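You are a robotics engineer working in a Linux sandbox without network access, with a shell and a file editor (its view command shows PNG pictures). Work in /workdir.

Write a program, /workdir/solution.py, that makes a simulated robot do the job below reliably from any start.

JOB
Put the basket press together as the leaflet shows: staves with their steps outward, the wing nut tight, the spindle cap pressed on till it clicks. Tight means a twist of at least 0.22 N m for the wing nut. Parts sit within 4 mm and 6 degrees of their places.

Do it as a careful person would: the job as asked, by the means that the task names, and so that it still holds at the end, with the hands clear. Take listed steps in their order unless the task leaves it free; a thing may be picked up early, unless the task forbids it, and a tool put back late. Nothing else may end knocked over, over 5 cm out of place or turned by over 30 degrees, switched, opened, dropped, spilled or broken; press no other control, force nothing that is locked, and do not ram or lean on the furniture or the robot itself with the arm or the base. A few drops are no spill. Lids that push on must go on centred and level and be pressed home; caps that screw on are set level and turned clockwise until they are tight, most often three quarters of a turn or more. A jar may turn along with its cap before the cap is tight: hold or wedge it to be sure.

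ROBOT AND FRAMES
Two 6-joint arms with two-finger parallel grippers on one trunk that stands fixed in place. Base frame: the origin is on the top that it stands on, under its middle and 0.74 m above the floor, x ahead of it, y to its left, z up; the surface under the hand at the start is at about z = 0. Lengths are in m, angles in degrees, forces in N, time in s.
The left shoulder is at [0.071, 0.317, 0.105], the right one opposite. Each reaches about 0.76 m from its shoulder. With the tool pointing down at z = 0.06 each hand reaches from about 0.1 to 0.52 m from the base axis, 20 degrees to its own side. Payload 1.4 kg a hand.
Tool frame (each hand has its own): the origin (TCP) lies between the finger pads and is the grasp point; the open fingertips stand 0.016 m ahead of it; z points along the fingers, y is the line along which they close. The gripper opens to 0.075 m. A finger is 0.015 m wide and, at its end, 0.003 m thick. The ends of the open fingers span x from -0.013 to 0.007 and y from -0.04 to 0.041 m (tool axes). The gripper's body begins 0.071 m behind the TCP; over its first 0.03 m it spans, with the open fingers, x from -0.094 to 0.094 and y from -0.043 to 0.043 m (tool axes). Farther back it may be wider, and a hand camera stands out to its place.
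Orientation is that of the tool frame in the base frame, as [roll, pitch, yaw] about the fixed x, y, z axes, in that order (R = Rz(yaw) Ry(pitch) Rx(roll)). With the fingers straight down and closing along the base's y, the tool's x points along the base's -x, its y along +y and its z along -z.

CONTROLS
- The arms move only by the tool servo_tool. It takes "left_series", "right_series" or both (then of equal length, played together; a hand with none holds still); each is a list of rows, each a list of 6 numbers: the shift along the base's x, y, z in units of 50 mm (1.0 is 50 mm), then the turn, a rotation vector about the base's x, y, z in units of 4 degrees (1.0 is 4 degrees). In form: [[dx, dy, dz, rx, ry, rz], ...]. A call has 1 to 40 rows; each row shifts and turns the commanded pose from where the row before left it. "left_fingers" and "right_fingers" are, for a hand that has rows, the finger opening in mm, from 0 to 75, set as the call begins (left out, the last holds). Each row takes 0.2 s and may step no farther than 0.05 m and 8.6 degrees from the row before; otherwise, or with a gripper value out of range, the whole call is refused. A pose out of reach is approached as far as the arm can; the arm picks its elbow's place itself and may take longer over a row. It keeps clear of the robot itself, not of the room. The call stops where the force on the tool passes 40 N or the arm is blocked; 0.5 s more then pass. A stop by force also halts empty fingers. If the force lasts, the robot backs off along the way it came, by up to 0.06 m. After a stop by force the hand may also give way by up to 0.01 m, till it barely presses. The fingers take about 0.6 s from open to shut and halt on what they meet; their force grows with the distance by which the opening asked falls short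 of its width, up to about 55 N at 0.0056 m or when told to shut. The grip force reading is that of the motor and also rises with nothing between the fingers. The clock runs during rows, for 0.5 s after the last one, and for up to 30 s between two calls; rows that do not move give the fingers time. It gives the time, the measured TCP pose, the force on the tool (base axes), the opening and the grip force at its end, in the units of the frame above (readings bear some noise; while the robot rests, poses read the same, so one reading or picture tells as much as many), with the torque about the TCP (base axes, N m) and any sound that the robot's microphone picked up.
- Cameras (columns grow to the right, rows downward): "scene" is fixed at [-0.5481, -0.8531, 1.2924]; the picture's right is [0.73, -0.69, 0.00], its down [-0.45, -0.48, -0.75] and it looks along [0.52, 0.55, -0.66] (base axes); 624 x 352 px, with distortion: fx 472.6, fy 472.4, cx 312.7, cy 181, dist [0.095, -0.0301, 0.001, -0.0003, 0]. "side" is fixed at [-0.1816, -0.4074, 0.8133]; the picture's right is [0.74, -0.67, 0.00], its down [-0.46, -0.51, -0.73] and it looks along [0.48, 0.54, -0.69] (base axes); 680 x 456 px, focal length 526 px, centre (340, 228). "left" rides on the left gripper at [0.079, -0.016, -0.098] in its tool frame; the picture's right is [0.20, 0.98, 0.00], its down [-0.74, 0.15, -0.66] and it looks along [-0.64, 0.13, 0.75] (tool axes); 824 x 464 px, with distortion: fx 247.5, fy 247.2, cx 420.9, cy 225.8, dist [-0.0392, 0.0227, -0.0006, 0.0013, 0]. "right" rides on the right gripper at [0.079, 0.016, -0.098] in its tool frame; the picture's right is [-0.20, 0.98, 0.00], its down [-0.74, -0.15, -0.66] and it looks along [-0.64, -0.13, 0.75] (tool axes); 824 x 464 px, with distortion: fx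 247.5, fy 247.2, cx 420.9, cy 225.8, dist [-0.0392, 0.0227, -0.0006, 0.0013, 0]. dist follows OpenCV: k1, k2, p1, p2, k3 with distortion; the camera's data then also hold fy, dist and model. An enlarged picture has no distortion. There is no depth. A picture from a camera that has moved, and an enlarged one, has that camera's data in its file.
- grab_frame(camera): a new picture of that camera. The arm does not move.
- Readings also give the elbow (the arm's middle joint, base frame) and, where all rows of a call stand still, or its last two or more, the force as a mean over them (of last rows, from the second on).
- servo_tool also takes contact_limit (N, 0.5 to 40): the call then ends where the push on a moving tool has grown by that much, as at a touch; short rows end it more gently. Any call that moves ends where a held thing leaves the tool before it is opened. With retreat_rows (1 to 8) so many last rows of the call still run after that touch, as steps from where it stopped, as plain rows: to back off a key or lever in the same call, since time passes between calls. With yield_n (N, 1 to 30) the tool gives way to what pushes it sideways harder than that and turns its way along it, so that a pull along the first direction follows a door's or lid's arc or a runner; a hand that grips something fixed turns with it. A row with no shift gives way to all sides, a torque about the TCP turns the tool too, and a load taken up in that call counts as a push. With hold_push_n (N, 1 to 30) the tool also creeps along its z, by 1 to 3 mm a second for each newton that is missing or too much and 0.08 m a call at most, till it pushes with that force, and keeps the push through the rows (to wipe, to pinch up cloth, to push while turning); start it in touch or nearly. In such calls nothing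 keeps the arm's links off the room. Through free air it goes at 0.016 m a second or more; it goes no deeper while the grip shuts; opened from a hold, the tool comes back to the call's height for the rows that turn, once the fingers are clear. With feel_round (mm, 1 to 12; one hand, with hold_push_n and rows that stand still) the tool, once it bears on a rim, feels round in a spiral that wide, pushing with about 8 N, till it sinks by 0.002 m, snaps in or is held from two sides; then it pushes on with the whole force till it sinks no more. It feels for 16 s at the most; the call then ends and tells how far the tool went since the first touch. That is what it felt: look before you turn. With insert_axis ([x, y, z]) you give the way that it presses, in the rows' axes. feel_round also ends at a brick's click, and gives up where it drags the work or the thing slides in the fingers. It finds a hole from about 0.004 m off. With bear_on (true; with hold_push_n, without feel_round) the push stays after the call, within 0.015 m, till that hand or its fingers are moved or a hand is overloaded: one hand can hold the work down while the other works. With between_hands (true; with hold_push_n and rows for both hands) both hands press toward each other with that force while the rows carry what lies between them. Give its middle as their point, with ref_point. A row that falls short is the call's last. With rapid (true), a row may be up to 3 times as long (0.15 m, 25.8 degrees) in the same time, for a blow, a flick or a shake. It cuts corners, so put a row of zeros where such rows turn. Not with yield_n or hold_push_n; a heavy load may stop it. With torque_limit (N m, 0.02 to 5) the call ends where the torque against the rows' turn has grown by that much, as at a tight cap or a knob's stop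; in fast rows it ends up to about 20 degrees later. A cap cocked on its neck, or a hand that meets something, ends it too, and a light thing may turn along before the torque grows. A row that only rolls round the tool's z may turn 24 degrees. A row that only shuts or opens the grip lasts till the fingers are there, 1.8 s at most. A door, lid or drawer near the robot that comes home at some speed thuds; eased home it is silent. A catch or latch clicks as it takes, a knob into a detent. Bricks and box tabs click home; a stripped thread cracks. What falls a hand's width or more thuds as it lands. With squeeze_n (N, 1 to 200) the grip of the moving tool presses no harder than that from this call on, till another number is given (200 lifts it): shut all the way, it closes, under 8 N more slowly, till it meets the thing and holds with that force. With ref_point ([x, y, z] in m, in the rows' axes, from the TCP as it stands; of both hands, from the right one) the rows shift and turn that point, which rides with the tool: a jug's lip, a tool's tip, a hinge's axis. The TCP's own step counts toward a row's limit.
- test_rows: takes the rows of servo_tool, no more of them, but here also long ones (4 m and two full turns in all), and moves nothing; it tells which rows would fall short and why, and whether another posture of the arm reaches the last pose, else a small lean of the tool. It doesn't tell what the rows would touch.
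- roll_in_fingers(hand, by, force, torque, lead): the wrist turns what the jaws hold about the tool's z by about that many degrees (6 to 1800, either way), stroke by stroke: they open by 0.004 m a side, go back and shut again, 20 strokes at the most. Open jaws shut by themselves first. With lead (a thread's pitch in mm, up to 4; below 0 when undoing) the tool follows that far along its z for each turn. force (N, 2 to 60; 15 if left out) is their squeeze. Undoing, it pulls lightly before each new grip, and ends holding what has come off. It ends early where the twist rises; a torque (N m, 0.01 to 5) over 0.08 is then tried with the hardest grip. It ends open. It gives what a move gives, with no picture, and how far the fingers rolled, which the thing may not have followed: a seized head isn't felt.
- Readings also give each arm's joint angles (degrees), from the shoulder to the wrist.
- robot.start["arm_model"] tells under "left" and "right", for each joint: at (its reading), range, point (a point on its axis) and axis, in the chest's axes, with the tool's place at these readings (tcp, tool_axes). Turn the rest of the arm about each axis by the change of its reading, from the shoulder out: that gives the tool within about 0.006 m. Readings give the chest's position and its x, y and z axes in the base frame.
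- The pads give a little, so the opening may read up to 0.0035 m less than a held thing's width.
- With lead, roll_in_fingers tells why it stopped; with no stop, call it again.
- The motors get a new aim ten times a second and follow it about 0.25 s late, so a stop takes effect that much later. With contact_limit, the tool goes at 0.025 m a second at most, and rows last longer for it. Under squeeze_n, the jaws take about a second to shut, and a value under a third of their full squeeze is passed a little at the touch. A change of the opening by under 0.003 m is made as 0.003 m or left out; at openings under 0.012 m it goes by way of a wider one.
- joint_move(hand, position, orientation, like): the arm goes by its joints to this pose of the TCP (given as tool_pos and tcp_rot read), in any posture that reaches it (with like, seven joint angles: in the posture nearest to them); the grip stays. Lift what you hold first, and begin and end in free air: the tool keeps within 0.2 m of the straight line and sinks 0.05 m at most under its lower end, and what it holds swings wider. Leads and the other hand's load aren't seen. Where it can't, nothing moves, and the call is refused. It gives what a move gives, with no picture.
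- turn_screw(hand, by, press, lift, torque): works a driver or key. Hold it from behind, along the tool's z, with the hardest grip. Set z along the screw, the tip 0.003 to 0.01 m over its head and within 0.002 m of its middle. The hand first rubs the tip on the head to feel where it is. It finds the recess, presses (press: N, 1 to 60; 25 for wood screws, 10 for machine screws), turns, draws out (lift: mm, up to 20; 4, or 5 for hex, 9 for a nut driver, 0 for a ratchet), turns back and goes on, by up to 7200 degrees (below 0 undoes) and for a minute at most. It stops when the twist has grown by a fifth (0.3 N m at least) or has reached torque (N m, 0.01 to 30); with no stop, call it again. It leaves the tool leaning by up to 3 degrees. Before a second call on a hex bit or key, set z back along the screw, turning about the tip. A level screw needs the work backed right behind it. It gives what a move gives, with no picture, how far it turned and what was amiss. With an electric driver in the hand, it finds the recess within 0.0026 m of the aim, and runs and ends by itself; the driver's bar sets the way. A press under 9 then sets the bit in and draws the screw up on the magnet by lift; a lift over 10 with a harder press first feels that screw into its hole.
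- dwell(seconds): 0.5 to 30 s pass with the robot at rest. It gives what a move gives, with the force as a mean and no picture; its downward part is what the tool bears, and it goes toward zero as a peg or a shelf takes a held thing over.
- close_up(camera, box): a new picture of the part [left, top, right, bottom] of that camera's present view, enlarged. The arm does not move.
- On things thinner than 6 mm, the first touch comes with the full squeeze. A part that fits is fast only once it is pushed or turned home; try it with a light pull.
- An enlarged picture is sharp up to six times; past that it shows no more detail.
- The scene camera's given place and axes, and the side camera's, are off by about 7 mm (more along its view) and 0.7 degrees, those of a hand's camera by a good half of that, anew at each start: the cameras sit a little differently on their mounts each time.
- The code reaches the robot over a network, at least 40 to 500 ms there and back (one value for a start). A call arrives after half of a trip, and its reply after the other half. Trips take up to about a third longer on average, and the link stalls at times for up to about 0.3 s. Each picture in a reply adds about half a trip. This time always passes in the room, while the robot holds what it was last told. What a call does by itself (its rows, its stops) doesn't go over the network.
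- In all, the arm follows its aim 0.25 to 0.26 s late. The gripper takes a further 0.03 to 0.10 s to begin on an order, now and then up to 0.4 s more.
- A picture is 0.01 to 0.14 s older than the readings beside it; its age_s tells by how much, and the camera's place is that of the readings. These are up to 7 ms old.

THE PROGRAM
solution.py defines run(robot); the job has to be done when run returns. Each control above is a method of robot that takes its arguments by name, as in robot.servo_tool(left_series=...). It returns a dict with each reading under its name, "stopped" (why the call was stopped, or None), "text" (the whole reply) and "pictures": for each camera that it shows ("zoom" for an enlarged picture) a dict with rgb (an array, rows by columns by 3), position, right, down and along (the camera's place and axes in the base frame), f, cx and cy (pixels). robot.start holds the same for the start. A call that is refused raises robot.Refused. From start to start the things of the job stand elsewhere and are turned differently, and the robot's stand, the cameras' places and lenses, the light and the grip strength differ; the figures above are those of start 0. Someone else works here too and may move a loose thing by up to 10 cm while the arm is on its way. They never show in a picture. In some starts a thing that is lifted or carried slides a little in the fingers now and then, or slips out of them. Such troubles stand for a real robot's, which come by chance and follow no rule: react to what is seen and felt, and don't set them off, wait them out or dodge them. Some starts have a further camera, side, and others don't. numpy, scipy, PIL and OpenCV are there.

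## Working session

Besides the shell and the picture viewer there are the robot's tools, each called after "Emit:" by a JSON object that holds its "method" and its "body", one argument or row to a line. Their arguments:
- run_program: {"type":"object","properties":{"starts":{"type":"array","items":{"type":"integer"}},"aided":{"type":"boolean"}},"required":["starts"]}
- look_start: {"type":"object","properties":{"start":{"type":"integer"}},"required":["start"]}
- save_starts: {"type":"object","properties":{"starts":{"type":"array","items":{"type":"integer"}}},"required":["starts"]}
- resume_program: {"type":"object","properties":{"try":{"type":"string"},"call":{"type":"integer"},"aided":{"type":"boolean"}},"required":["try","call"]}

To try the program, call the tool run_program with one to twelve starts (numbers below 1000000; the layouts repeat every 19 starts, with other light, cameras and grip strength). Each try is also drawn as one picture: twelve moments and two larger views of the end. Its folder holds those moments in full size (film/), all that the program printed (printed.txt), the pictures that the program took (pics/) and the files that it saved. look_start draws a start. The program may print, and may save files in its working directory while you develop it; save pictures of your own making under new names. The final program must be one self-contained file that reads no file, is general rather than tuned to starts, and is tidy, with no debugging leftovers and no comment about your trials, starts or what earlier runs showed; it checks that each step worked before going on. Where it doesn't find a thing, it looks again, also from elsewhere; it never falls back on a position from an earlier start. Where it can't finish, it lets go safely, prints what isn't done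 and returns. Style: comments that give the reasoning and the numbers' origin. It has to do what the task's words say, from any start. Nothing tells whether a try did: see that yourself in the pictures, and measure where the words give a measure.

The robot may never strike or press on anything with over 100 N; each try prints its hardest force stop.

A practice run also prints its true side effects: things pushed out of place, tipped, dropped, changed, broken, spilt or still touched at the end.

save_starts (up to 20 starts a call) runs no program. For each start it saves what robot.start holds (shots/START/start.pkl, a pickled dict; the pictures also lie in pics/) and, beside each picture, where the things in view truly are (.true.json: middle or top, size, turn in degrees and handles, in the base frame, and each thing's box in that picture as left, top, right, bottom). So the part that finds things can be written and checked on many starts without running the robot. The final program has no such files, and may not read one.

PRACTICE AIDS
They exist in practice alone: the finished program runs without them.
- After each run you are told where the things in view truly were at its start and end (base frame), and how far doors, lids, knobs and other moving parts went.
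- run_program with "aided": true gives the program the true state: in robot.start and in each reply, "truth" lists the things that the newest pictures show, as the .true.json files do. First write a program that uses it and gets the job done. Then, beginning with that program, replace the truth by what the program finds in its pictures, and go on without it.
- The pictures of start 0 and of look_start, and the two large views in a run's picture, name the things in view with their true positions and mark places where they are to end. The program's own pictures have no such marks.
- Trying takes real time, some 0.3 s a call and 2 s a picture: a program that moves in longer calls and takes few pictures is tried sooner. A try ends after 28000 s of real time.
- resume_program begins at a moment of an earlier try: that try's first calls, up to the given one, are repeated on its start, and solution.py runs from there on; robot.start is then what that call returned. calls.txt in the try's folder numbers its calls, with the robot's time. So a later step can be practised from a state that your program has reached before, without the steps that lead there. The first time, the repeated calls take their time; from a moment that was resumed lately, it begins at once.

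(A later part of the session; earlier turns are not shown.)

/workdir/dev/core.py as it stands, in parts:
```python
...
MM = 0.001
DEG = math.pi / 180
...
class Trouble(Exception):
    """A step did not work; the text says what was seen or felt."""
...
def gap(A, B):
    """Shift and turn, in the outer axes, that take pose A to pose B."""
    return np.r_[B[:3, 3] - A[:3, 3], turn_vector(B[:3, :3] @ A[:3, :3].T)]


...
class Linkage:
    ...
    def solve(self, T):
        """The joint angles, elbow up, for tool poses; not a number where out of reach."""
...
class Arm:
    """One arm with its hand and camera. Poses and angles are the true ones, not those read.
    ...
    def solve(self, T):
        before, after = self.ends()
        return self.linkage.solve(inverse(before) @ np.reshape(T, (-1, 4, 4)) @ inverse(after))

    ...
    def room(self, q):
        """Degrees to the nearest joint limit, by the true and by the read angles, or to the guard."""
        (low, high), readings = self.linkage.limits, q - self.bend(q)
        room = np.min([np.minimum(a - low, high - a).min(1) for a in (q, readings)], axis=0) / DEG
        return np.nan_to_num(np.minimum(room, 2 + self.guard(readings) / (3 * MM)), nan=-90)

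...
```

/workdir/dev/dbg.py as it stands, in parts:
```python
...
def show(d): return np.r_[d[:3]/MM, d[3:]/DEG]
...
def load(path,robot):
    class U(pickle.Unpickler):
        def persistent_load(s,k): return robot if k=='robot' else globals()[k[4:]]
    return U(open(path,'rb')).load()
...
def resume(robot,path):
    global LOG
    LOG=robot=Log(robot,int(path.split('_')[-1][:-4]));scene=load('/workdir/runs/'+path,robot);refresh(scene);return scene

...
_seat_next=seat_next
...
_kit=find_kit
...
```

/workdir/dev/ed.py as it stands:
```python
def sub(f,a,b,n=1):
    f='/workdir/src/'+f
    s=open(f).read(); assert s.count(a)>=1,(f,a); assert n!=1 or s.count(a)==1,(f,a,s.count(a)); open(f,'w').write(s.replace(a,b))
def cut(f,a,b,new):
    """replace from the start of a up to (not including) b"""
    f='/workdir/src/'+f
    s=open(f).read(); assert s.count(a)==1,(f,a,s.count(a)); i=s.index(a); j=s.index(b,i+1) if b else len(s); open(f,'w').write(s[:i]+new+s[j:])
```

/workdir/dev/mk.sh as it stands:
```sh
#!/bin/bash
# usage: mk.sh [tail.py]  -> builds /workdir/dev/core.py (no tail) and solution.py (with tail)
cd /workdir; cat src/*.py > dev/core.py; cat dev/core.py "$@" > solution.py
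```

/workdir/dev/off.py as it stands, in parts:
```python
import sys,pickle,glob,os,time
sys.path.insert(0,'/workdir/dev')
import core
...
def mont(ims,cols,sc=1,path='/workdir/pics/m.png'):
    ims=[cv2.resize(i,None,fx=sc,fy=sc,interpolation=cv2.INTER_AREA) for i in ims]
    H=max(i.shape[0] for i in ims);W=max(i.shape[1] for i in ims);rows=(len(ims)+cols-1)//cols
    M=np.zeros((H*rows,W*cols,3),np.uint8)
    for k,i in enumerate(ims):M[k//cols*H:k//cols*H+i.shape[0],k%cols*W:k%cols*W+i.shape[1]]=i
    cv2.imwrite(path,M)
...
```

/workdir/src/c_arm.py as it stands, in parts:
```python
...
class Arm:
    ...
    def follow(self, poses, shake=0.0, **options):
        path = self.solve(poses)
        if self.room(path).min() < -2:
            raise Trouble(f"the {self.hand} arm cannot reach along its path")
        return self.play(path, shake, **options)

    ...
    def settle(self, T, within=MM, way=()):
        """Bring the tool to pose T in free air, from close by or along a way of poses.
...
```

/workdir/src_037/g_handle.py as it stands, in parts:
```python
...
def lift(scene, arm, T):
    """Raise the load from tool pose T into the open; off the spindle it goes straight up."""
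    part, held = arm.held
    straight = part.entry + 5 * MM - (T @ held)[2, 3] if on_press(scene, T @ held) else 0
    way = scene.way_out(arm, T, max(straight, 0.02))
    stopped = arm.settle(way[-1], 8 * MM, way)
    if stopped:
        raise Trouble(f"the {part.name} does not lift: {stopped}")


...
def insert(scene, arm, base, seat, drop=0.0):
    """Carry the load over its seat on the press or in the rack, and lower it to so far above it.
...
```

Emit:
{"method": "run_program", "body": {
  "starts": [2,4,5,6,8,14,17,19],
  "aided": true
}}

```text
start 2: the program ran to its end; ended at 805 s after 345 calls; force stops 0; side effects: none; picture: runs/039_start2/film.png
truly, at the start (base frame, m): drain plate middle [0.245, -0.253, 0.011], turned -66.0 degrees; beech stave middle [0.391, 0.466, 0.053], turned 89.0 degrees; beech stave middle [0.39, 0.404, 0.053], turned 89.0 degrees; beech stave middle [0.388, 0.342, 0.053], turned 89.0 degrees; beech stave middle [0.387, 0.28, 0.053], turned 89.0 degrees; beech stave middle [0.468, 0.464, 0.053], turned -91.0 degrees; beech stave middle [0.466, 0.402, 0.053], turned -91.0 degrees; beech stave middle [0.465, 0.34, 0.053], turned -91.0 degrees; beech stave middle [0.463, 0.278, 0.053], turned -91.0 degrees; wide hoop middle [0.192, -0.017, 0.007], turned -60.0 degrees; narrow hoop middle [0.417, -0.025, 0.007], turned -91.0 degrees; press plate middle [0.428, -0.22, 0.044], turned -115.0 degrees; thrust collar middle [0.221, 0.23, 0.005], turned -115.0 degrees; wing nut middle [0.234, 0.402, 0.013], turned -65.0 degrees; spindle cap middle [0.263, 0.532, 0.011], turned -104.0 degrees; tea light middle [0.41, -0.59, 0.028], turned 114.0 degrees
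truly, at the end (base frame, m): drain plate middle [0.35, 0.15, 0.047], turned -17.0 degrees; beech stave middle [0.391, 0.466, 0.053], turned 89.0 degrees; beech stave middle [0.35, 0.297, 0.008], turned -1.0 degrees; beech stave middle [0.413, 0.415, 0.027], turned -46.0 degrees; beech stave middle [0.386, 0.28, 0.053], turned 89.0 degrees; beech stave middle [0.468, 0.464, 0.053], turned -91.0 degrees; beech stave middle [0.35, 0.098, 0.084], turned 180.0 degrees; beech stave middle [0.465, 0.34, 0.053], turned -91.0 degrees; beech stave middle [0.463, 0.278, 0.053], turned -91.0 degrees; wide hoop middle [0.101, -0.043, 0.007], turned 90.0 degrees; narrow hoop middle [0.417, -0.025, 0.007], turned -91.0 degrees; press plate middle [0.343, -0.242, 0.044], turned -117.0 degrees; thrust collar middle [0.221, 0.23, 0.005], turned -115.0 degrees; wing nut middle [0.247, 0.396, 0.013], turned -67.0 degrees; spindle cap middle [0.263, 0.532, 0.011], turned -104.0 degrees; stave holder middle [0.427, 0.372, 0.01], turned -91.0 degrees
                                                                                                                                                                                                                                                                                                                                                                                                                                                                                                                                                                                                                                                                                                                                                                                                                                                                                                                                                                                                                                                                                                                                                                                                                                                                                                                                                                                                      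                                                                                                                                                                                                                                                                                                                                                                                                                                                                                                                                                                                                                                                                                                                                                                                                                                                                                                                                                                       ['130:drain plate does not lift: something holds i', '131:left arm cannot reach along its path', '132:left arm cannot reach along its path', 'D232stave', '90', 'D262stave', '96', 'D295wide ', '0', 'D328wing ', '0']

start 4: the program ran to its end; ended at 633 s after 284 calls; force stops 0; side effects: pressoir collar on the floor; picture: runs/039_start4/film.png
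truly, at the start (base frame, m): drain plate middle [0.281, -0.267, 0.011], turned -61.0 degrees; beech stave middle [0.378, 0.505, 0.053], turned 97.0 degrees; beech stave middle [0.385, 0.444, 0.053], turned 97.0 degrees; beech stave middle [0.393, 0.382, 0.053], turned 97.0 degrees; beech stave middle [0.401, 0.321, 0.053], turned 97.0 degrees; beech stave middle [0.454, 0.515, 0.053], turned -83.0 degrees; beech stave middle [0.462, 0.453, 0.053], turned -83.0 degrees; beech stave middle [0.469, 0.392, 0.053], turned -83.0 degrees; beech stave middle [0.476, 0.33, 0.054], turned -83.0 degrees; wide hoop middle [0.217, 0.047, 0.007], turned -74.0 degrees; narrow hoop middle [0.408, -0.018, 0.007], turned -57.0 degrees; press plate middle [0.454, -0.232, 0.044], turned -80.0 degrees; thrust collar middle [0.272, 0.365, 0.005], turned -55.0 degrees; wing nut middle [0.158, 0.354, 0.013], turned -108.0 degrees; spindle cap middle [0.303, 0.432, 0.011], turned -81.0 degrees; tea light middle [0.41, -0.59, 0.028], turned 114.0 degrees
truly, at the end (base frame, m): drain plate middle [0.35, 0.15, 0.047], turned 24.0 degrees; beech stave middle [0.377, 0.505, 0.053], turned 97.0 degrees; beech stave middle [0.371, 0.345, 0.043], turned 70.0 degrees; beech stave middle [0.394, 0.382, 0.054], turned 97.0 degrees; beech stave middle [0.404, 0.319, 0.054], turned 97.0 degrees; beech stave middle [0.441, 0.317, 0.028], turned -156.0 degrees; beech stave middle [0.462, 0.453, 0.053], turned -83.0 degrees; beech stave middle [0.469, 0.392, 0.053], turned -83.0 degrees; beech stave middle [0.478, 0.33, 0.053], turned -83.0 degrees; wide hoop middle [0.217, 0.047, 0.007], turned -74.0 degrees; narrow hoop middle [0.408, -0.018, 0.007], turned -57.0 degrees; press plate middle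 [0.535, -0.192, 0.044], turned -80.0 degrees; thrust collar middle [2.803, 0.427, -0.735], turned 179.0 degrees; wing nut middle [0.366, 0.254, 0.013], turned 19.0 degrees; spindle cap middle [0.303, 0.432, 0.011], turned -81.0 degrees; stave holder middle [0.428, 0.418, 0.01], turned -83.0 degrees
                                                                                                                                                                                                                                                                                                                                                                                                                                                                                                                                                                                                                                                                                                                                                                                                                                                                                                                                                                                                                                                                                                                                                                                                                                                                                                                                                                                                                                                                                                                                                                                                                                                                                                                                                                                                                                                                                                                                                                                                                                                                                                                                                                                   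                                                                                                                                                                                                                                                                                                                                   ['D172stave', '90', 'D203stave', '35', 'D236thrus', '180', 'D263wing ', '90']

start 5: the program ran to its end; ended at 910 s after 420 calls; force stops 0; side effects: none; picture: runs/039_start5/film.png
truly, at the start (base frame, m): drain plate middle [0.244, -0.221, 0.011], turned -77.0 degrees; beech stave middle [0.326, 0.456, 0.053], turned 101.0 degrees; beech stave middle [0.338, 0.395, 0.053], turned 101.0 degrees; beech stave middle [0.349, 0.334, 0.053], turned 101.0 degrees; beech stave middle [0.361, 0.273, 0.053], turned 101.0 degrees; beech stave middle [0.402, 0.47, 0.053], turned -79.0 degrees; beech stave middle [0.413, 0.409, 0.053], turned -79.0 degrees; beech stave middle [0.424, 0.348, 0.053], turned -79.0 degrees; beech stave middle [0.436, 0.288, 0.053], turned -79.0 degrees; wide hoop middle [0.162, 0.012, 0.007], turned -104.0 degrees; narrow hoop middle [0.381, -0.057, 0.007], turned -117.0 degrees; press plate middle [0.416, -0.264, 0.044], turned -106.0 degrees; thrust collar middle [0.259, 0.332, 0.005], turned -99.0 degrees; wing nut middle [0.198, 0.398, 0.013], turned -81.0 degrees; spindle cap middle [0.323, 0.539, 0.011], turned -78.0 degrees; tea light middle [0.41, -0.59, 0.028], turned 114.0 degrees
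truly, at the end (base frame, m): drain plate middle [0.35, 0.15, 0.047], turned 74.0 degrees; beech stave middle [0.314, 0.187, 0.084], turned 45.0 degrees; beech stave middle [0.35, 0.202, 0.084], turned 0.0 degrees; beech stave middle [0.313, 0.113, 0.083], turned 135.0 degrees; beech stave middle [0.387, 0.113, 0.083], turned -135.0 degrees; beech stave middle [0.519, 0.127, 0.016], turned 39.0 degrees; beech stave middle [0.378, 0.03, 0.007], turned 84.0 degrees; beech stave middle [0.387, 0.186, 0.084], turned -45.0 degrees; beech stave middle [0.436, 0.288, 0.053], turned -79.0 degrees; wide hoop middle [0.162, 0.012, 0.007], turned -104.0 degrees; narrow hoop middle [0.381, -0.057, 0.007], turned -117.0 degrees; press plate middle [0.416, -0.264, 0.044], turned -106.0 degrees; thrust collar middle [0.268, 0.323, 0.005], turned -104.0 degrees; wing nut middle [0.198, 0.398, 0.013], turned -81.0 degrees; spindle cap middle [0.403, 0.281, 0.031], turned -144.0 degrees; stave holder middle [0.381, 0.372, 0.01], turned -79.0 degrees
                                                                                                                                                                                                                                                                                                                                                                                                                                                                                                                                                                                                                                                                                                                                                                                                                                                                                                                                                                                                                                                                                                                                                                                                                                                                                                                                                                                                   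                                                                                                                                                                                                                                                                                                                                                                                                                                                                                                                                                                                                                                                                                                                                                                                                                                                                                                                                                                                                                                                                                                                      ['D311stave', '90', 'D340stave', '96', 'D369thrus', '0', 'D399spind', '0']

start 6: the program ran to its end; ended at 815 s after 386 calls; force stops 0; side effects: none; picture: runs/039_start6/film.png
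truly, at the start (base frame, m): drain plate middle [0.159, -0.215, 0.011], turned -98.0 degrees; beech stave middle [0.416, 0.466, 0.053], turned 82.0 degrees; beech stave middle [0.407, 0.405, 0.053], turned 82.0 degrees; beech stave middle [0.398, 0.343, 0.053], turned 82.0 degrees; beech stave middle [0.39, 0.282, 0.053], turned 82.0 degrees; beech stave middle [0.491, 0.456, 0.053], turned -98.0 degrees; beech stave middle [0.483, 0.394, 0.053], turned -98.0 degrees; beech stave middle [0.474, 0.333, 0.053], turned -98.0 degrees; beech stave middle [0.466, 0.271, 0.053], turned -98.0 degrees; wide hoop middle [0.181, -0.066, 0.007], turned -89.0 degrees; narrow hoop middle [0.395, -0.014, 0.007], turned -82.0 degrees; press plate middle [0.441, -0.225, 0.044], turned -69.0 degrees; thrust collar middle [0.327, 0.378, 0.005], turned -75.0 degrees; wing nut middle [0.19, 0.346, 0.013], turned -117.0 degrees; spindle cap middle [0.185, 0.43, 0.011], turned -53.0 degrees; tea light middle [0.41, -0.59, 0.028], turned 114.0 degrees
truly, at the end (base frame, m): drain plate middle [0.35, 0.15, 0.047], turned 12.0 degrees; beech stave middle [0.313, 0.187, 0.084], turned 45.0 degrees; beech stave middle [0.356, 0.407, 0.01], turned 42.0 degrees; beech stave middle [0.387, 0.187, 0.084], turned -45.0 degrees; beech stave middle [0.389, 0.282, 0.053], turned 82.0 degrees; beech stave middle [0.491, 0.456, 0.053], turned -98.0 degrees; beech stave middle [0.313, 0.113, 0.083], turned 135.0 degrees; beech stave middle [0.379, 0.116, 0.06], turned -97.0 degrees; beech stave middle [0.464, 0.272, 0.054], turned -98.0 degrees; wide hoop middle [0.255, 0.006, 0.007], turned -95.0 degrees; narrow hoop middle [0.395, -0.014, 0.007], turned -82.0 degrees; press plate middle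 [0.441, -0.225, 0.044], turned -69.0 degrees; thrust collar middle [0.327, 0.378, 0.005], turned -75.0 degrees; wing nut middle [0.19, 0.346, 0.013], turned -117.0 degrees; spindle cap middle [0.185, 0.43, 0.011], turned -53.0 degrees; stave holder middle [0.44, 0.369, 0.01], turned -98.0 degrees
                                                                                                                                                                                                                                                                                                                                                                                                                                                                                                                                                                                                                                                                                                                                                                                                                                                                                                                                                                                                                                                                                                                                                                                                                                                                                                                                                                                                                                                                                                                                                                                                                                                                                                                                                                                                                                                                                                                                                                                                                                                                                                                                                                                     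                                                                                                                                                                                                                                        ['124:fingers did not close on the drain plate: so', 'D270stave', '101', 'D304stave', '90', 'D340wide ', '0', '372:fingers did not close on the thrust collar: ', '0']

start 8: the program ran to its end; ended at 683 s after 293 calls; force stops 0; side effects: none; picture: runs/039_start8/film.png
truly, at the start (base frame, m): drain plate middle [0.305, -0.211, 0.011], turned -69.0 degrees; beech stave middle [0.395, 0.56, 0.053], turned 73.0 degrees; beech stave middle [0.377, 0.501, 0.053], turned 73.0 degrees; beech stave middle [0.36, 0.441, 0.053], turned 73.0 degrees; beech stave middle [0.342, 0.382, 0.053], turned 73.0 degrees; beech stave middle [0.468, 0.538, 0.053], turned -107.0 degrees; beech stave middle [0.451, 0.479, 0.053], turned -107.0 degrees; beech stave middle [0.433, 0.42, 0.053], turned -107.0 degrees; beech stave middle [0.415, 0.36, 0.053], turned -107.0 degrees; wide hoop middle [0.227, -0.041, 0.007], turned -92.0 degrees; narrow hoop middle [0.369, -0.064, 0.007], turned -89.0 degrees; press plate middle [0.437, -0.213, 0.044], turned -65.0 degrees; thrust collar middle [0.243, 0.333, 0.005], turned -102.0 degrees; wing nut middle [0.158, 0.275, 0.013], turned -67.0 degrees; spindle cap middle [0.15, 0.492, 0.011], turned -65.0 degrees; stave holder middle [0.405, 0.46, 0.01], turned -107.0 degrees
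truly, at the end (base frame, m): drain plate middle [0.35, 0.15, 0.047], turned -40.0 degrees; beech stave middle [0.395, 0.56, 0.053], turned 73.0 degrees; beech stave middle [0.377, 0.501, 0.053], turned 73.0 degrees; beech stave middle [0.359, 0.441, 0.053], turned 73.0 degrees; beech stave middle [0.342, 0.382, 0.053], turned 73.0 degrees; beech stave middle [0.468, 0.538, 0.053], turned -107.0 degrees; beech stave middle [0.451, 0.479, 0.053], turned -107.0 degrees; beech stave middle [0.366, 0.244, 0.016], turned 47.0 degrees; beech stave middle [0.318, 0.317, 0.007], turned 135.0 degrees; wide hoop middle [0.235, -0.035, 0.007], turned -92.0 degrees; narrow hoop middle [0.369, -0.064, 0.007], turned -89.0 degrees; press plate middle [0.437, -0.213, 0.044], turned -65.0 degrees; thrust collar middle [0.243, 0.333, 0.005], turned -102.0 degrees; wing nut middle [0.158, 0.275, 0.013], turned -67.0 degrees; spindle cap middle [0.418, 0.318, 0.009], turned -159.0 degrees; stave holder middle [0.405, 0.46, 0.01], turned -107.0 degrees
                                                                                                                                                                                                                                                                                                                                                                                                                                                                                                                                                                                                                                                                                                                                                                                                                                                                                                                                                                                                                                                                                                                                                                                                                                                                                                                                                                                                  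                                                                                                                                                                                                                                                                                                                                                                                                                                                                                                                                                                                                                                                                                                                                                                                                                                                                                                                                                                                                                                                                                                                      ['D166stave', '96', 'D200stave', '90', 'D236wide ', '0', 'D271spind', '88']

start 14: the program ran to its end; ended at 977 s after 389 calls; force stops 0; side effects: none; picture: runs/039_start14/film.png
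truly, at the start (base frame, m): drain plate middle [0.148, -0.177, 0.011], turned -119.0 degrees; beech stave middle [0.407, 0.564, 0.053], turned 60.0 degrees; beech stave middle [0.377, 0.51, 0.053], turned 60.0 degrees; beech stave middle [0.346, 0.456, 0.053], turned 60.0 degrees; beech stave middle [0.315, 0.402, 0.053], turned 60.0 degrees; beech stave middle [0.474, 0.526, 0.053], turned -120.0 degrees; beech stave middle [0.443, 0.472, 0.053], turned -120.0 degrees; beech stave middle [0.413, 0.418, 0.053], turned -120.0 degrees; beech stave middle [0.382, 0.364, 0.053], turned -120.0 degrees; wide hoop middle [0.153, 0.043, 0.007], turned -88.0 degrees; narrow hoop middle [0.431, -0.006, 0.007], turned -68.0 degrees; press plate middle [0.393, -0.212, 0.044], turned -106.0 degrees; thrust collar middle [0.316, 0.301, 0.005], turned -64.0 degrees; wing nut middle [0.144, 0.324, 0.013], turned -102.0 degrees; spindle cap middle [0.186, 0.512, 0.011], turned -96.0 degrees; stave holder middle [0.395, 0.464, 0.01], turned -120.0 degrees
truly, at the end (base frame, m): drain plate middle [0.349, 0.15, 0.047], turned -39.0 degrees; beech stave middle [0.314, 0.206, 0.059], turned 116.0 degrees; beech stave middle [0.35, 0.202, 0.084], turned 1.0 degrees; beech stave middle [0.402, 0.15, 0.084], turned -90.0 degrees; beech stave middle [0.387, 0.187, 0.083], turned -45.0 degrees; beech stave middle [0.474, 0.526, 0.053], turned -120.0 degrees; beech stave middle [0.443, 0.472, 0.053], turned -120.0 degrees; beech stave middle [0.142, -0.102, 0.008], turned -141.0 degrees; beech stave middle [0.382, 0.364, 0.053], turned -120.0 degrees; wide hoop middle [0.116, 0.099, 0.007], turned -89.0 degrees; narrow hoop middle [0.431, -0.006, 0.007], turned -68.0 degrees;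 press plate middle [0.428, -0.21, 0.044], turned -100.0 degrees; thrust collar middle [0.316, 0.301, 0.005], turned -64.0 degrees; wing nut middle [0.144, 0.324, 0.013], turned -102.0 degrees; spindle cap middle [0.186, 0.512, 0.011], turned -96.0 degrees; stave holder middle [0.394, 0.464, 0.01], turned -120.0 degrees
                                                                                                                                                                                                                                                                                                                                                                                                                                                                                                                                                                                                                                                                                                                                                                                                                                                                                                                                                                                                                                                                                                                                                                                                                                                                                                                                                                                                                                                                                                                                                                                                                                                                                                                                                                                                                                                                                                                                                                                                                                                                                                                                                              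                                                                                                                                                                                                                                                                                                                                   ['D264stave', '79', 'D303stave', '90', '330:wide hoop is not where it was', '0', 'D366press', '0']

start 17: the program ran to its end; ended at 710 s after 336 calls; force stops 0; side effects: none; picture: runs/039_start17/film.png
truly, at the start (base frame, m): drain plate middle [0.312, -0.225, 0.011], turned -94.0 degrees; beech stave middle [0.313, 0.491, 0.053], turned 108.0 degrees; beech stave middle [0.333, 0.432, 0.053], turned 108.0 degrees; beech stave middle [0.352, 0.373, 0.053], turned 108.0 degrees; beech stave middle [0.371, 0.314, 0.053], turned 108.0 degrees; beech stave middle [0.386, 0.515, 0.053], turned -72.0 degrees; beech stave middle [0.406, 0.456, 0.053], turned -72.0 degrees; beech stave middle [0.425, 0.397, 0.053], turned -72.0 degrees; beech stave middle [0.444, 0.338, 0.053], turned -72.0 degrees; wide hoop middle [0.174, -0.004, 0.007], turned -107.0 degrees; narrow hoop middle [0.418, -0.001, 0.007], turned -72.0 degrees; press plate middle [0.454, -0.246, 0.044], turned -90.0 degrees; thrust collar middle [0.143, 0.227, 0.005], turned -56.0 degrees; wing nut middle [0.25, 0.431, 0.013], turned -103.0 degrees; spindle cap middle [0.199, 0.503, 0.011], turned -98.0 degrees; stave holder middle [0.379, 0.415, 0.01], turned -72.0 degrees
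truly, at the end (base frame, m): drain plate middle [0.35, 0.15, 0.047], turned -21.0 degrees; beech stave middle [0.314, 0.491, 0.053], turned 108.0 degrees; beech stave middle [0.301, 0.263, 0.008], turned 59.0 degrees; beech stave middle [0.314, 0.293, 0.008], turned -121.0 degrees; beech stave middle [0.372, 0.314, 0.053], turned 108.0 degrees; beech stave middle [0.386, 0.515, 0.053], turned -72.0 degrees; beech stave middle [0.406, 0.456, 0.053], turned -72.0 degrees; beech stave middle [0.424, 0.397, 0.054], turned -72.0 degrees; beech stave middle [0.387, 0.186, 0.084], turned -45.0 degrees; wide hoop middle [0.174, -0.004, 0.007], turned -107.0 degrees; narrow hoop middle [0.443, 0.043, 0.007], turned -98.0 degrees; press plate middle [0.454, -0.246, 0.044], turned -90.0 degrees; thrust collar middle [0.143, 0.227, 0.005], turned -56.0 degrees; wing nut middle [0.341, 0.308, 0.021], turned 100.0 degrees; spindle cap middle [0.199, 0.503, 0.011], turned -98.0 degrees; stave holder middle [0.379, 0.415, 0.01], turned -72.0 degrees
                                                                                                                                                                                                                                                                                                                                                                                                                                                                                                                                                                                                                                                                                                                                                                                                                                                                                                                                                                                                                                                                                                                                                                                                                                                                                                                                                                                                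                                                                                                                                                                                                                                                                                                                                                                                                                                                                                                                                                                                                                                                                                                                                                                                                                                                                                                                                                                                                                                                                                                                        ['D214stave', '96', 'D244stave', '96', 'D282narro', '0', 'D315wing ', '36']

start 19: the program ran to its end; ended at 828 s after 359 calls; force stops 0; side effects: none; picture: runs/039_start19/film.png
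truly, at the start (base frame, m): drain plate middle [0.245, -0.156, 0.011], turned -74.0 degrees; beech stave middle [0.415, 0.46, 0.053], turned 80.0 degrees; beech stave middle [0.405, 0.399, 0.053], turned 80.0 degrees; beech stave middle [0.394, 0.337, 0.053], turned 80.0 degrees; beech stave middle [0.384, 0.276, 0.053], turned 80.0 degrees; beech stave middle [0.491, 0.447, 0.053], turned -100.0 degrees; beech stave middle [0.48, 0.386, 0.053], turned -100.0 degrees; beech stave middle [0.47, 0.325, 0.053], turned -100.0 degrees; beech stave middle [0.46, 0.264, 0.053], turned -100.0 degrees; wide hoop middle [0.225, 0.007, 0.007], turned -78.0 degrees; narrow hoop middle [0.404, -0.023, 0.007], turned -82.0 degrees; press plate middle [0.478, -0.221, 0.044], turned -120.0 degrees; thrust collar middle [0.322, 0.299, 0.005], turned -67.0 degrees; wing nut middle [0.24, 0.42, 0.013], turned -96.0 degrees; spindle cap middle [0.337, 0.44, 0.011], turned -69.0 degrees; tea light middle [0.41, -0.59, 0.028], turned 114.0 degrees
truly, at the end (base frame, m): drain plate middle [0.35, 0.151, 0.047], turned 87.0 degrees; beech stave middle [0.372, 0.406, 0.008], turned 168.0 degrees; beech stave middle [0.404, 0.398, 0.053], turned 81.0 degrees; beech stave middle [0.402, 0.15, 0.084], turned -89.0 degrees; beech stave middle [0.383, 0.276, 0.053], turned 81.0 degrees; beech stave middle [0.35, 0.098, 0.084], turned 180.0 degrees; beech stave middle [0.353, 0.283, 0.007], turned 175.0 degrees; beech stave middle [0.47, 0.325, 0.053], turned -99.0 degrees; beech stave middle [0.46, 0.264, 0.053], turned -99.0 degrees; wide hoop middle [0.225, 0.007, 0.007], turned -78.0 degrees; narrow hoop middle [0.408, 0.002, 0.007], turned -85.0 degrees; press plate middle [0.478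, -0.221, 0.044], turned -120.0 degrees; thrust collar middle [0.322, 0.299, 0.005], turned -67.0 degrees; wing nut middle [0.24, 0.42, 0.013], turned -96.0 degrees; spindle cap middle [0.393, 0.326, 0.031], turned -109.0 degrees; stave holder middle [0.437, 0.362, 0.01], turned -99.0 degrees
                                                                                                                                                                                                                                                                                                                                                                                                                                                                                                                                                                                                                                                                                                                                                                                                                                                                                                                                                                                                                                                                                                                                                                                                                                                                                                                                                                                                                                                                                                                                                                                                                                                                                                                                                                                                                                                                                                                                                                                                                                                                                                                                                                                          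                                                                                                                                                                                                                                                                                                                               ['D236stave', '90', 'D269stave', '96', 'D308narro', '0', 'D341spind', '0']
```

```bash
cd /workdir; grep -h LIES runs/039*/printed.txt | cut -c1-170; grep -B6 -A8 "does not lift" runs/039_start2/printed.txt | head -40 | cut -c1-200; grep -B4 -A6 "TROUBLE the fingers did not" runs/039_start6/printed.txt | cut -c1-200; grep -c leant runs/039*/printed.txt
```

```text
LIES stave [([0.314, 0.206, 0.059], 79, 116.0, [0.033, 0.086])] [292.75 177.82 180.47]
LIES stave [([0.142, -0.102, 0.008], 90, -141.0, [0.0, 0.017])] [319.4  111.97 193.67]
LIES wide hoop [([0.116, 0.099, 0.007], 0, -89.0, [0.0, 0.014])] [151.16  40.38   5.78]
LIES press plate [([0.428, -0.21, 0.044], 0, -100.0, [0.0, 0.088])] [ 395.92 -153.89  222.26]
LIES stave [([0.322, 0.296, 0.007], 96, -172.0, [-0.007, 0.021])] [321.24 368.9  193.59]
LIES stave [([0.309, 0.28, 0.007], 96, 26.0, [-0.007, 0.021]), ([0.332, 0.296, 0.018], 90, -158.0, [0.0, 0.035])] [317.32 213.84 226.55]
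LIES narrow hoop [([0.443, 0.043, 0.007], 0, -98.0, [0.0, 0.014])] [415.4    4.9  229.58]
LIES wing nut [([0.341, 0.308, 0.021], 36, 100.0, [-0.008, 0.049])] [356.89 198.76 220.74]
LIES stave [([0.372, 0.406, 0.008], 90, 168.0, [0.0, 0.017])] [376.98 310.1  248.57]
LIES stave [([0.353, 0.283, 0.007], 96, 175.0, [-0.007, 0.021])] [392.16 312.86 217.31]
LIES narrow hoop [([0.408, 0.002, 0.007], 0, -85.0, [0.0, 0.014])] [397.95 -41.86 266.94]
LIES spindle cap [([0.393, 0.326, 0.031], 0, -109.0, [0.02, 0.041])] [384.29 280.24 182.36]
LIES stave [([0.35, 0.297, 0.008], 90, -1.0, [0.0, 0.017])] [334.86 364.61 163.19]
LIES stave [([0.413, 0.415, 0.027], 96, -46.0, [0.013, 0.041])] [361.4  319.17 163.19]
LIES wide hoop [([0.101, -0.043, 0.007], 0, 90.0, [0.0, 0.014])] [315.88  43.43 270.9 ]
LIES wing nut [([0.247, 0.396, 0.013], 0, -67.0, [0.0, 0.025])] [255.11 380.1   78.3 ]
LIES stave [([0.441, 0.317, 0.028], 90, -156.0, [0.02, 0.037])] [434.35 222.57 261.35]
LIES stave [([0.371, 0.345, 0.043], 35, 70.0, [-0.001, 0.087])] [364.82 328.32 164.59]
LIES thrust collar [([2.803, 0.427, -0.735], 180, 179.0, [-0.74, -0.73])] [330.95 209.63 233.81]
LIES wing nut [([0.366, 0.254, 0.013], 90, 19.0, [-0.008, 0.033])] [335.67 291.68 179.8 ]
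LIES stave [([0.519, 0.127, 0.016], 90, 39.0, [0.0, 0.031])] [419.67 253.68 335.32]
LIES stave [([0.378, 0.03, 0.007], 96, 84.0, [-0.007, 0.021])] [346.62  66.2  204.45]
LIES thrust collar [([0.268, 0.323, 0.005], 0, -104.0, [0.0, 0.01])] [291.5  293.14  95.17]
LIES spindle cap [([0.403, 0.281, 0.031], 0, -144.0, [0.02, 0.041])] [393.53 226.69 193.58]
LIES stave [([0.352, 0.406, 0.009], 101, 44.0, [-0.011, 0.029])] [386.94 331.06 189.92]
LIES stave [([0.379, 0.116, 0.06], 90, -97.0, [0.052, 0.069])] [390.14 114.43 206.06]
LIES wide hoop [([0.255, 0.006, 0.007], 0, -95.0, [0.0, 0.014])] [275.29 -33.75 193.63]
LIES thrust collar [([0.327, 0.378, 0.005], 0, -75.0, [0.0, 0.01])] [323.1  375.42   5.57]
LIES stave [([0.319, 0.317, 0.007], 96, 133.0, [-0.007, 0.021])] [296.5  142.88 175.53]
LIES stave [([0.361, 0.283, 0.016], 90, 135.0, [0.0, 0.031])] [398.71 311.97 215.36]
LIES wide hoop [([0.235, -0.035, 0.007], 0, -92.0, [0.0, 0.014])] [269.96 -88.3  101.35]
LIES spindle cap [([0.418, 0.318, 0.009], 88, -159.0, [-0.004, 0.022])] [359.29 268.24 190.97]
  spot press plate 0.52 662 [ 422.29 -215.34   45.41] 0 0 True
 view 5 left [165.8  436.76 262.24]
  spot wing nut 0.62 342 [225.13 405.86  12.41] 115 0 True
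[117 268s] plan drain plate left lean -38 strain 4.1 drop 10 yaws 48 98  cpu 102
  inspect drain plate 0.52 304 [-1.6  -1.5   0.24 -0.47  0.72  0.  ]
  gripped drain plate 23.2 [ 0.3  -0.2   0.97 -0.02 -0.09  0.  ]
  [130] TROUBLE the drain plate does not lift: something holds it back
Beginning again, since the drain plate does not lift: something holds it back
  [131] TROUBLE the left arm cannot reach along its path
  [132] TROUBLE the left arm cannot reach along its path
 view 0 right [  38.8  -224.18  267.27]
  spot drain plate 0.49 550 [ 237.03 -248.6     9.45] 0 0 True
[141 331s] plan drain plate left lean -38 strain 4.1 drop 10 yaws 48 98  cpu 105
  inspect drain plate 0.51 315 [-2.31 -1.77  2.17 -0.48  0.67  0.  ]
  gripped drain plate 23.2 [ 0.06  0.23 -1.36  0.07  0.13  0.13]
  load 0.69 [-0.18 -0.09 -2.97 -0.09  0.56 -0.07] 0.7 [-0.18 -0.13 -3.07 -0.14  0.71 -0.11]
--
  inspect wing nut 0.61 350 [-0.41  1.43 -0.61  1.31  0.43 -0.12]
  gripped wing nut 23.4 [-0.27  1.08  0.37  0.09  0.16  0.03]
  [328] DROP wing nut 0.12 [238.31 396.36  37.91]
  [330] TROUBLE the wing nut slipped in the fingers
LIES wing nut [([0.247, 0.396, 0.013], 0, -67.0, [0.0, 0.025])] [255.11 380.1   78.3 ]
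saved drop 345
                                                                                                                                                                                                        
  spot spindle cap 0.57 154 [179.82 428.13  10.54] 0 0 True
[109 206s] plan drain plate left lean -34 strain 4.0 drop 10 yaws 36 97  cpu 74
  inspect drain plate 0.57 306 [-0.39  0.46 -3.09  0.17  0.75 -0.  ]
  gripped drain plate 40.1 [-0.97  1.84 -3.34  0.62  0.27 -0.02]
  [124] TROUBLE the fingers did not close on the drain plate: something holds it back
Beginning again, since the fingers did not close on the drain plate: something holds it back
 view 0 right [ 193.24 -146.35  323.79]
  spot drain plate 0.55 531 [ 152.38 -218.48   10.61] 0 0 True
[130 258s] plan drain plate left lean 50 strain 5.0 drop 38 yaws -96 15  cpu 77
  inspect drain plate 0.65 510 [-1.71  0.28 -4.08  0.35  0.37  0.  ]
  gripped drain plate 21.7 [-0.46 -0.38  0.28 -0.02  0.15  0.17]
--
saved drop 361
[361 771s] plan thrust collar left lean 35 strain 0.7 drop 0 yaws -36 -30  cpu 102
  inspect thrust collar 0.61 222 [-0.4  -0.16 -0.01  0.25 -0.23 -0.  ]
  gripped thrust collar 49.8 [ 4.08 -0.6  10.37 -0.6  -1.68  0.3 ]
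  [372] TROUBLE the fingers did not close on the thrust collar: something holds it back
LIES thrust collar [([0.327, 0.378, 0.005], 0, -75.0, [0.0, 0.01])] [323.1  375.42   5.57]
saved drop 386
                                                                                                                                                                                                        
runs/039_start14/printed.txt:0
runs/039_start17/printed.txt:0
runs/039_start19/printed.txt:0
runs/039_start2/printed.txt:0
runs/039_start4/printed.txt:0
runs/039_start5/printed.txt:0
runs/039_start6/printed.txt:0
runs/039_start8/printed.txt:0
```

```bash
cd /workdir; ls runs/039_start2/state* runs/039_start6/state*; sed -n 118,135p runs/039_start2/calls.txt; cat > dev/verb.py <<'EOF'
_follow=Arm.follow
def follow(self,poses,*a,**k):
    q=self.solve(poses);r=_follow(self,poses,*a,**k)
    print(f'   [{LOG.n}] follow',len(poses),'miss',show(gap(self.T,poses[-1])),'room',self.room(q)[[0,-1]],'q',self.q/DEG,'dq',(q[-1]-self.q)/DEG,'F',self.force);return r
Arm.follow=follow
EOF
cat > dev/x1.py <<'EOF'
@guarded
def run(robot):
    scene=resume(robot,'039_start2/state_cal_68.pkl')
    _kit(scene,scene.parts);_seat_next(scene,scene.parts[:1])
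EOF
dev/mk.sh dev/dbg.py dev/verb.py dev/x1.py
```

```text
runs/039_start2/state_cal_68.pkl
runs/039_start2/state_drop_249.pkl
runs/039_start2/state_drop_279.pkl
runs/039_start2/state_drop_314.pkl
runs/039_start2/state_drop_345.pkl
runs/039_start6/state_cal_68.pkl
runs/039_start6/state_drop_291.pkl
runs/039_start6/state_drop_323.pkl
runs/039_start6/state_drop_361.pkl
runs/039_start6/state_drop_386.pkl
118 274.8 s servo_tool
119 275.5 s test_rows
120 282.3 s servo_tool
121 282.6 s close_up
122 283.3 s test_rows
123 287.6 s servo_tool
124 290.9 s servo_tool
125 294.3 s servo_tool
126 298.1 s servo_tool
127 301.4 s servo_tool
128 303.8 s servo_tool
129 308.6 s servo_tool
130 312.0 s servo_tool
131 313.7 s servo_tool
132 315.6 s servo_tool
133 318.0 s servo_tool
134 319.9 s servo_tool
135 321.6 s servo_tool
```

Emit:
{"method": "resume_program", "body": {
  "try": "039_start2",
  "call": 68,
  "aided": true
}}

```text
start 2: the program ran to its end; ended at 393 s after 97 calls; force stops 0; side effects: none; picture: runs/040_start2/film.png
truly, at the start (base frame, m): drain plate middle [0.245, -0.253, 0.011], turned -66.0 degrees; beech stave middle [0.391, 0.466, 0.053], turned 89.0 degrees; beech stave middle [0.39, 0.404, 0.053], turned 89.0 degrees; beech stave middle [0.388, 0.342, 0.053], turned 89.0 degrees; beech stave middle [0.387, 0.28, 0.053], turned 89.0 degrees; beech stave middle [0.468, 0.464, 0.053], turned -91.0 degrees; beech stave middle [0.466, 0.402, 0.053], turned -91.0 degrees; beech stave middle [0.465, 0.34, 0.053], turned -91.0 degrees; beech stave middle [0.463, 0.278, 0.053], turned -91.0 degrees; wide hoop middle [0.192, -0.017, 0.007], turned -60.0 degrees; narrow hoop middle [0.417, -0.025, 0.007], turned -91.0 degrees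; press plate middle [0.428, -0.22, 0.044], turned -115.0 degrees; thrust collar middle [0.221, 0.23, 0.005], turned -115.0 degrees; wing nut middle [0.234, 0.402, 0.013], turned -65.0 degrees; spindle cap middle [0.263, 0.532, 0.011], turned -104.0 degrees; tea light middle [0.41, -0.59, 0.028], turned 114.0 degrees
truly, at the end (base frame, m): drain plate middle [0.35, 0.15, 0.047], turned -17.0 degrees; beech stave middle [0.391, 0.466, 0.053], turned 89.0 degrees; beech stave middle [0.39, 0.404, 0.053], turned 89.0 degrees; beech stave middle [0.388, 0.342, 0.053], turned 89.0 degrees; beech stave middle [0.387, 0.28, 0.053], turned 89.0 degrees; beech stave middle [0.468, 0.464, 0.053], turned -91.0 degrees; beech stave middle [0.466, 0.402, 0.053], turned -91.0 degrees; beech stave middle [0.465, 0.34, 0.053], turned -91.0 degrees; beech stave middle [0.463, 0.278, 0.053], turned -91.0 degrees; wide hoop middle [0.192, -0.017, 0.007], turned -60.0 degrees; narrow hoop middle [0.417, -0.025, 0.007], turned -91.0 degrees; press plate middle [0.428, -0.22, 0.044], turned -115.0 degrees; thrust collar middle [0.221, 0.23, 0.005], turned -115.0 degrees; wing nut middle [0.234, 0.402, 0.013], turned -65.0 degrees; spindle cap middle [0.263, 0.532, 0.011], turned -104.0 degrees; stave holder middle [0.427, 0.372, 0.01], turned -91.0 degrees
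                                                                                                                                                                                                                                                                                                                                                                                                                                                                                                                                                                                                                                                                                                                                                                                                                                                                                                                                                                                                                                                                                                                                                                                                                                                                                                                                                                                                                                                                                                                                                                                                                                                                                                                                                                                                                                                                                                                                                                                                                                                                                                                                                                                                                                                                                                                                                                                                                                                                                                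                                                                                     393s cpu 60 []
```

```bash
cd /workdir; grep -A32 "plan drain" runs/040_start2/printed.txt | cut -c1-260
```

```text
[117 266s] plan drain plate left lean -38 strain 4.1 drop 10 yaws 48 98  cpu 56
  inspect drain plate 0.52 309 [-1.28 -1.52 -0.17 -0.42  0.67 -0.  ]
   [123] follow 18 miss [ 0.74 -0.15 -0.88 -0.31 -0.56  0.13] room [6.03 6.85] q [ -58.95   64.61   26.4    77.63   37.27 -110.89] dq [-0.01 -0.76  1.62 -1.49 -0.34 -0.11] F [-1.4  1.9 -0.7]
   [124] follow 13 miss [-0.53 -0.14  6.86 -0.27 -0.07  0.04] room [6.85 6.85] q [ -58.93   64.48   28.27   75.6    36.87 -110.88] dq [-0.03 -0.62 -0.25  0.54  0.06 -0.12] F [ 0.7 -0.5  0.8]
   [125] follow 13 miss [ 1.2  -0.33  2.09 -0.14 -0.08  0.08] room [6.85 6.85] q [ -59.06   63.77   28.62   75.78   36.92 -111.01] dq [ 0.09  0.08 -0.59  0.36  0.01  0.01] F [ 0.4 -1.3  0.1]
   [126] follow 13 miss [-0.14 -0.09 -3.21  0.18 -0.17 -0.06] room [6.85 6.85] q [ -58.9    63.65   27.83   76.44   37.17 -111.06] dq [-0.07  0.2   0.2  -0.3  -0.24  0.05] F [-0.4  1.2 -0.1]
   [127] follow 13 miss [ 0.02 -1.43  2.61 -0.35 -0.29 -0.18] room [6.85 6.85] q [ -58.89   63.73   28.8    75.87   36.98 -111.13] dq [-0.07  0.12 -0.77  0.27 -0.05  0.13] F [-1.6  2.3 -1. ]
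   [128] follow 15 miss [-0.37  0.83  0.95  0.01  0.09 -0.  ] room [6.84 6.83] q [ -59.01   64.31   29.16   74.47   36.85 -111.04] dq [ 0.03 -0.32  0.43 -0.04  0.08  0.02] F [-0.5  1.8  0.4]
   [129] follow 13 miss [-0.14  0.74 -3.24  0.28 -0.06 -0.08] room [6.83 6.83] q [ -58.97   63.82   29.33   74.56   37.1  -111.17] dq [-0.01  0.16  0.27 -0.13 -0.18  0.14] F [-0.4  0.   0.8]
   [130] follow 13 miss [ 0.22 -0.29  2.17 -0.14 -0.08  0.08] room [6.83 6.83] q [ -58.98   64.2    29.62   74.4    36.94 -110.93] dq [ 0.   -0.22 -0.03  0.03 -0.01 -0.1 ] F [-1.4  0.5  0.6]
   [131] follow 13 miss [ 0.35  0.68 -1.66 -0.04  0.04  0.06] room [6.83 6.83] q [ -59.05   64.2    28.77   75.05   36.87 -111.03] dq [ 0.07 -0.21  0.82 -0.62  0.05  0.01] F [-0.1  1.   0. ]
   [132] follow 13 miss [ 0.81  0.6   1.55 -0.28 -0.05 -0.16] room [6.83 6.83] q [ -59.13   64.14   29.54   74.39   36.77 -111.36] dq [ 0.14 -0.16  0.06  0.04  0.16  0.33] F [0.5 0.7 0.7]
  gripped drain plate 23.2 [-0.57 -0.62 -5.46  0.22 -0.01  0.22]
   [134] follow 20 miss [ 0.11 -2.67  8.32 -1.42  0.18 -0.13] room [6.83 3.38] q [ -58.98   64.36   23.91   80.91   36.03 -110.93] dq [ 0.06 -0.34 -0.53 -0.26  0.91 -0.02] F [-0.7  0.2 -1.4]
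   [135] follow 13 miss [-0.77 -0.7   3.33 -0.46  0.02 -0.09] room [3.38 3.38] q [ -58.88   64.41   23.17   80.87   36.68 -110.92] dq [-0.05 -0.38  0.2  -0.22  0.26 -0.03] F [-0.5  1.4 -1.6]
  load 0.23 [-0.52 -0.04 -1.35 -0.13 -0.25 -0.1 ] 0.68 [ 1.28 -0.15 -6.88 -0.1   0.73 -0.08]
  base 0.61 741 [-0.13  0.48 -0.03  0.17 -0.05 -0.25]
  error [ -1.52   1.64 -33.43   1.42   0.82  -0.  ]
   [139] follow 19 miss [ 0.91  0.15 -0.31 -0.01 -0.19 -0.18] room [ 6.47 12.08] q [  -2.82   -1.87   86.24   89.78   36.49 -102.13] dq [ 0.06  0.2  -0.1  -0.11  0.03  0.3 ] F [ 0.  -0.1 -1.2]
  load 0.71 [ 0.05  0.   -0.04  0.01  0.08  0.01] 0.71 [ 0.05  0.   -0.04  0.01  0.09  0.01]
  base 0.6 1030 [-1.21 -0.12 -0.3  -0.16 -0.13  0.25]
  error [ 0.49 -0.91  0.07 -0.01 -0.13 -0.  ]
   [141] follow 7 miss [-0.62 -1.22 -0.32 -0.03  0.1   0.02] room [12.7  14.07] q [  -2.76   -1.95   88.07   87.86   36.47 -102.02] dq [-0.25 -0.13  0.21 -0.18  0.01 -0.34] F [ 0.  -0.5 -1.6]
  down 8.0 [ 0.66  1.23  0.32  0.03 -0.1  -0.02] [ 0.  -0.5 -1.6]
   [142] follow 7 miss [-0.49 -0.26 -0.19 -0.04  0.02 -0.02] room [14.52 15.48] q [  -2.97   -2.12   90.07   85.92   36.44 -102.33] dq [-0.04 -0.09  0.14 -0.06  0.04 -0.04] F [ 0.4  0.5 -1. ]
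  down 16.0 [ 0.5   0.28  0.19  0.04 -0.02  0.02] [ 0.4  0.5 -1. ]
   [143] follow 7 miss [-0.54 -0.57 -1.   -0.04  0.1   0.02] room [15.48 15.47] q [  -2.91   -2.19   91.78   84.28   36.45 -102.21] dq [-0.11 -0.09  0.32 -0.24  0.03 -0.17] F [ 0.4  0.4 -1.4]
  down 24.0 [ 0.58  0.59  0.99  0.04 -0.1  -0.02] [ 0.4  0.4 -1.4]
   [144] follow 7 miss [ 0.3  -1.28 -0.8  -0.05  0.18 -0.04] room [15.47 15.47] q [  -2.78   -2.47   93.91   82.4    36.45 -102.12] dq [-0.24  0.18  0.02 -0.18  0.03 -0.26] F [-0.6 -0.4 -2.6]
  down 32.0 [-0.22  1.3   0.8   0.05 -0.18  0.04] [-0.6 -0.4 -2.6]
   [145] follow 7 miss [ 0.13  0.27 -1.63  0.02  0.35 -0.06] room [15.46 15.46] q [  -3.09   -2.59   95.71   80.3    36.47 -102.54] dq [0.06 0.33 0.01 0.1  0.01 0.15] F [ 1.1  1.  -1.3]
  down 40.0 [ 0.01 -0.28  1.63 -0.02 -0.35  0.06] [ 1.1  1.  -1.3]
   [146] follow 7 miss [ 0.88 -0.05 -1.51 -0.09  0.42 -0.12] room [15.46 15.45] q [  -3.09   -2.75   97.66   78.42   36.35 -102.59] dq [ 0.05  0.59 -0.21  0.15  0.13  0.19] F [ 0.9  0.6 -0.3]
```

```bash
cd /workdir; cat > /tmp/e2.py <<'EOF'
import sys; sys.path.insert(0,'/workdir/dev')
from ed import *
sub('g_handle.py','stopped = arm.settle(way[-1], 8 * MM, way)','stopped = arm.settle(way[-1], 0.012, way)')
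sub('c_arm.py','if self.room(path).min() < -2:\n            raise Trouble(f"the {self.hand} arm cannot reach along','if self.room(path).min() < min(self.room(self.q[None])[0], 0) - 2:\n            raise Trouble(f"the {self.hand} arm cannot reach along')
EOF
python3 /tmp/e2.py; dev/mk.sh dev/dbg.py; cat > dev/d0.py <<'EOF'
from off import *
F=sorted(glob.glob('/workdir/runs/039*/drop_*.pkl'))
ims=[]
for k in map(int,sys.argv[1:]):
    i,data,ts=pickle.load(open(F[k],'rb'));print(k,F[k],i,len(data))
    ims+=[d[3]['rgb'][:,:,::-1] for d in data]+[np.zeros((9,9,3),np.uint8)]*(4-len(data))
mont(ims,4,.55)
EOF
cd dev; python3 d0.py 0 13 17 25 7
```

```text
0 /workdir/runs/039_start14/drop_285.pkl 1 4
13 /workdir/runs/039_start2/drop_279.pkl 3 4
17 /workdir/runs/039_start4/drop_223.pkl 2 4
25 /workdir/runs/039_start6/drop_323.pkl 6 4
7 /workdir/runs/039_start17/drop_336.pkl 13 4
```

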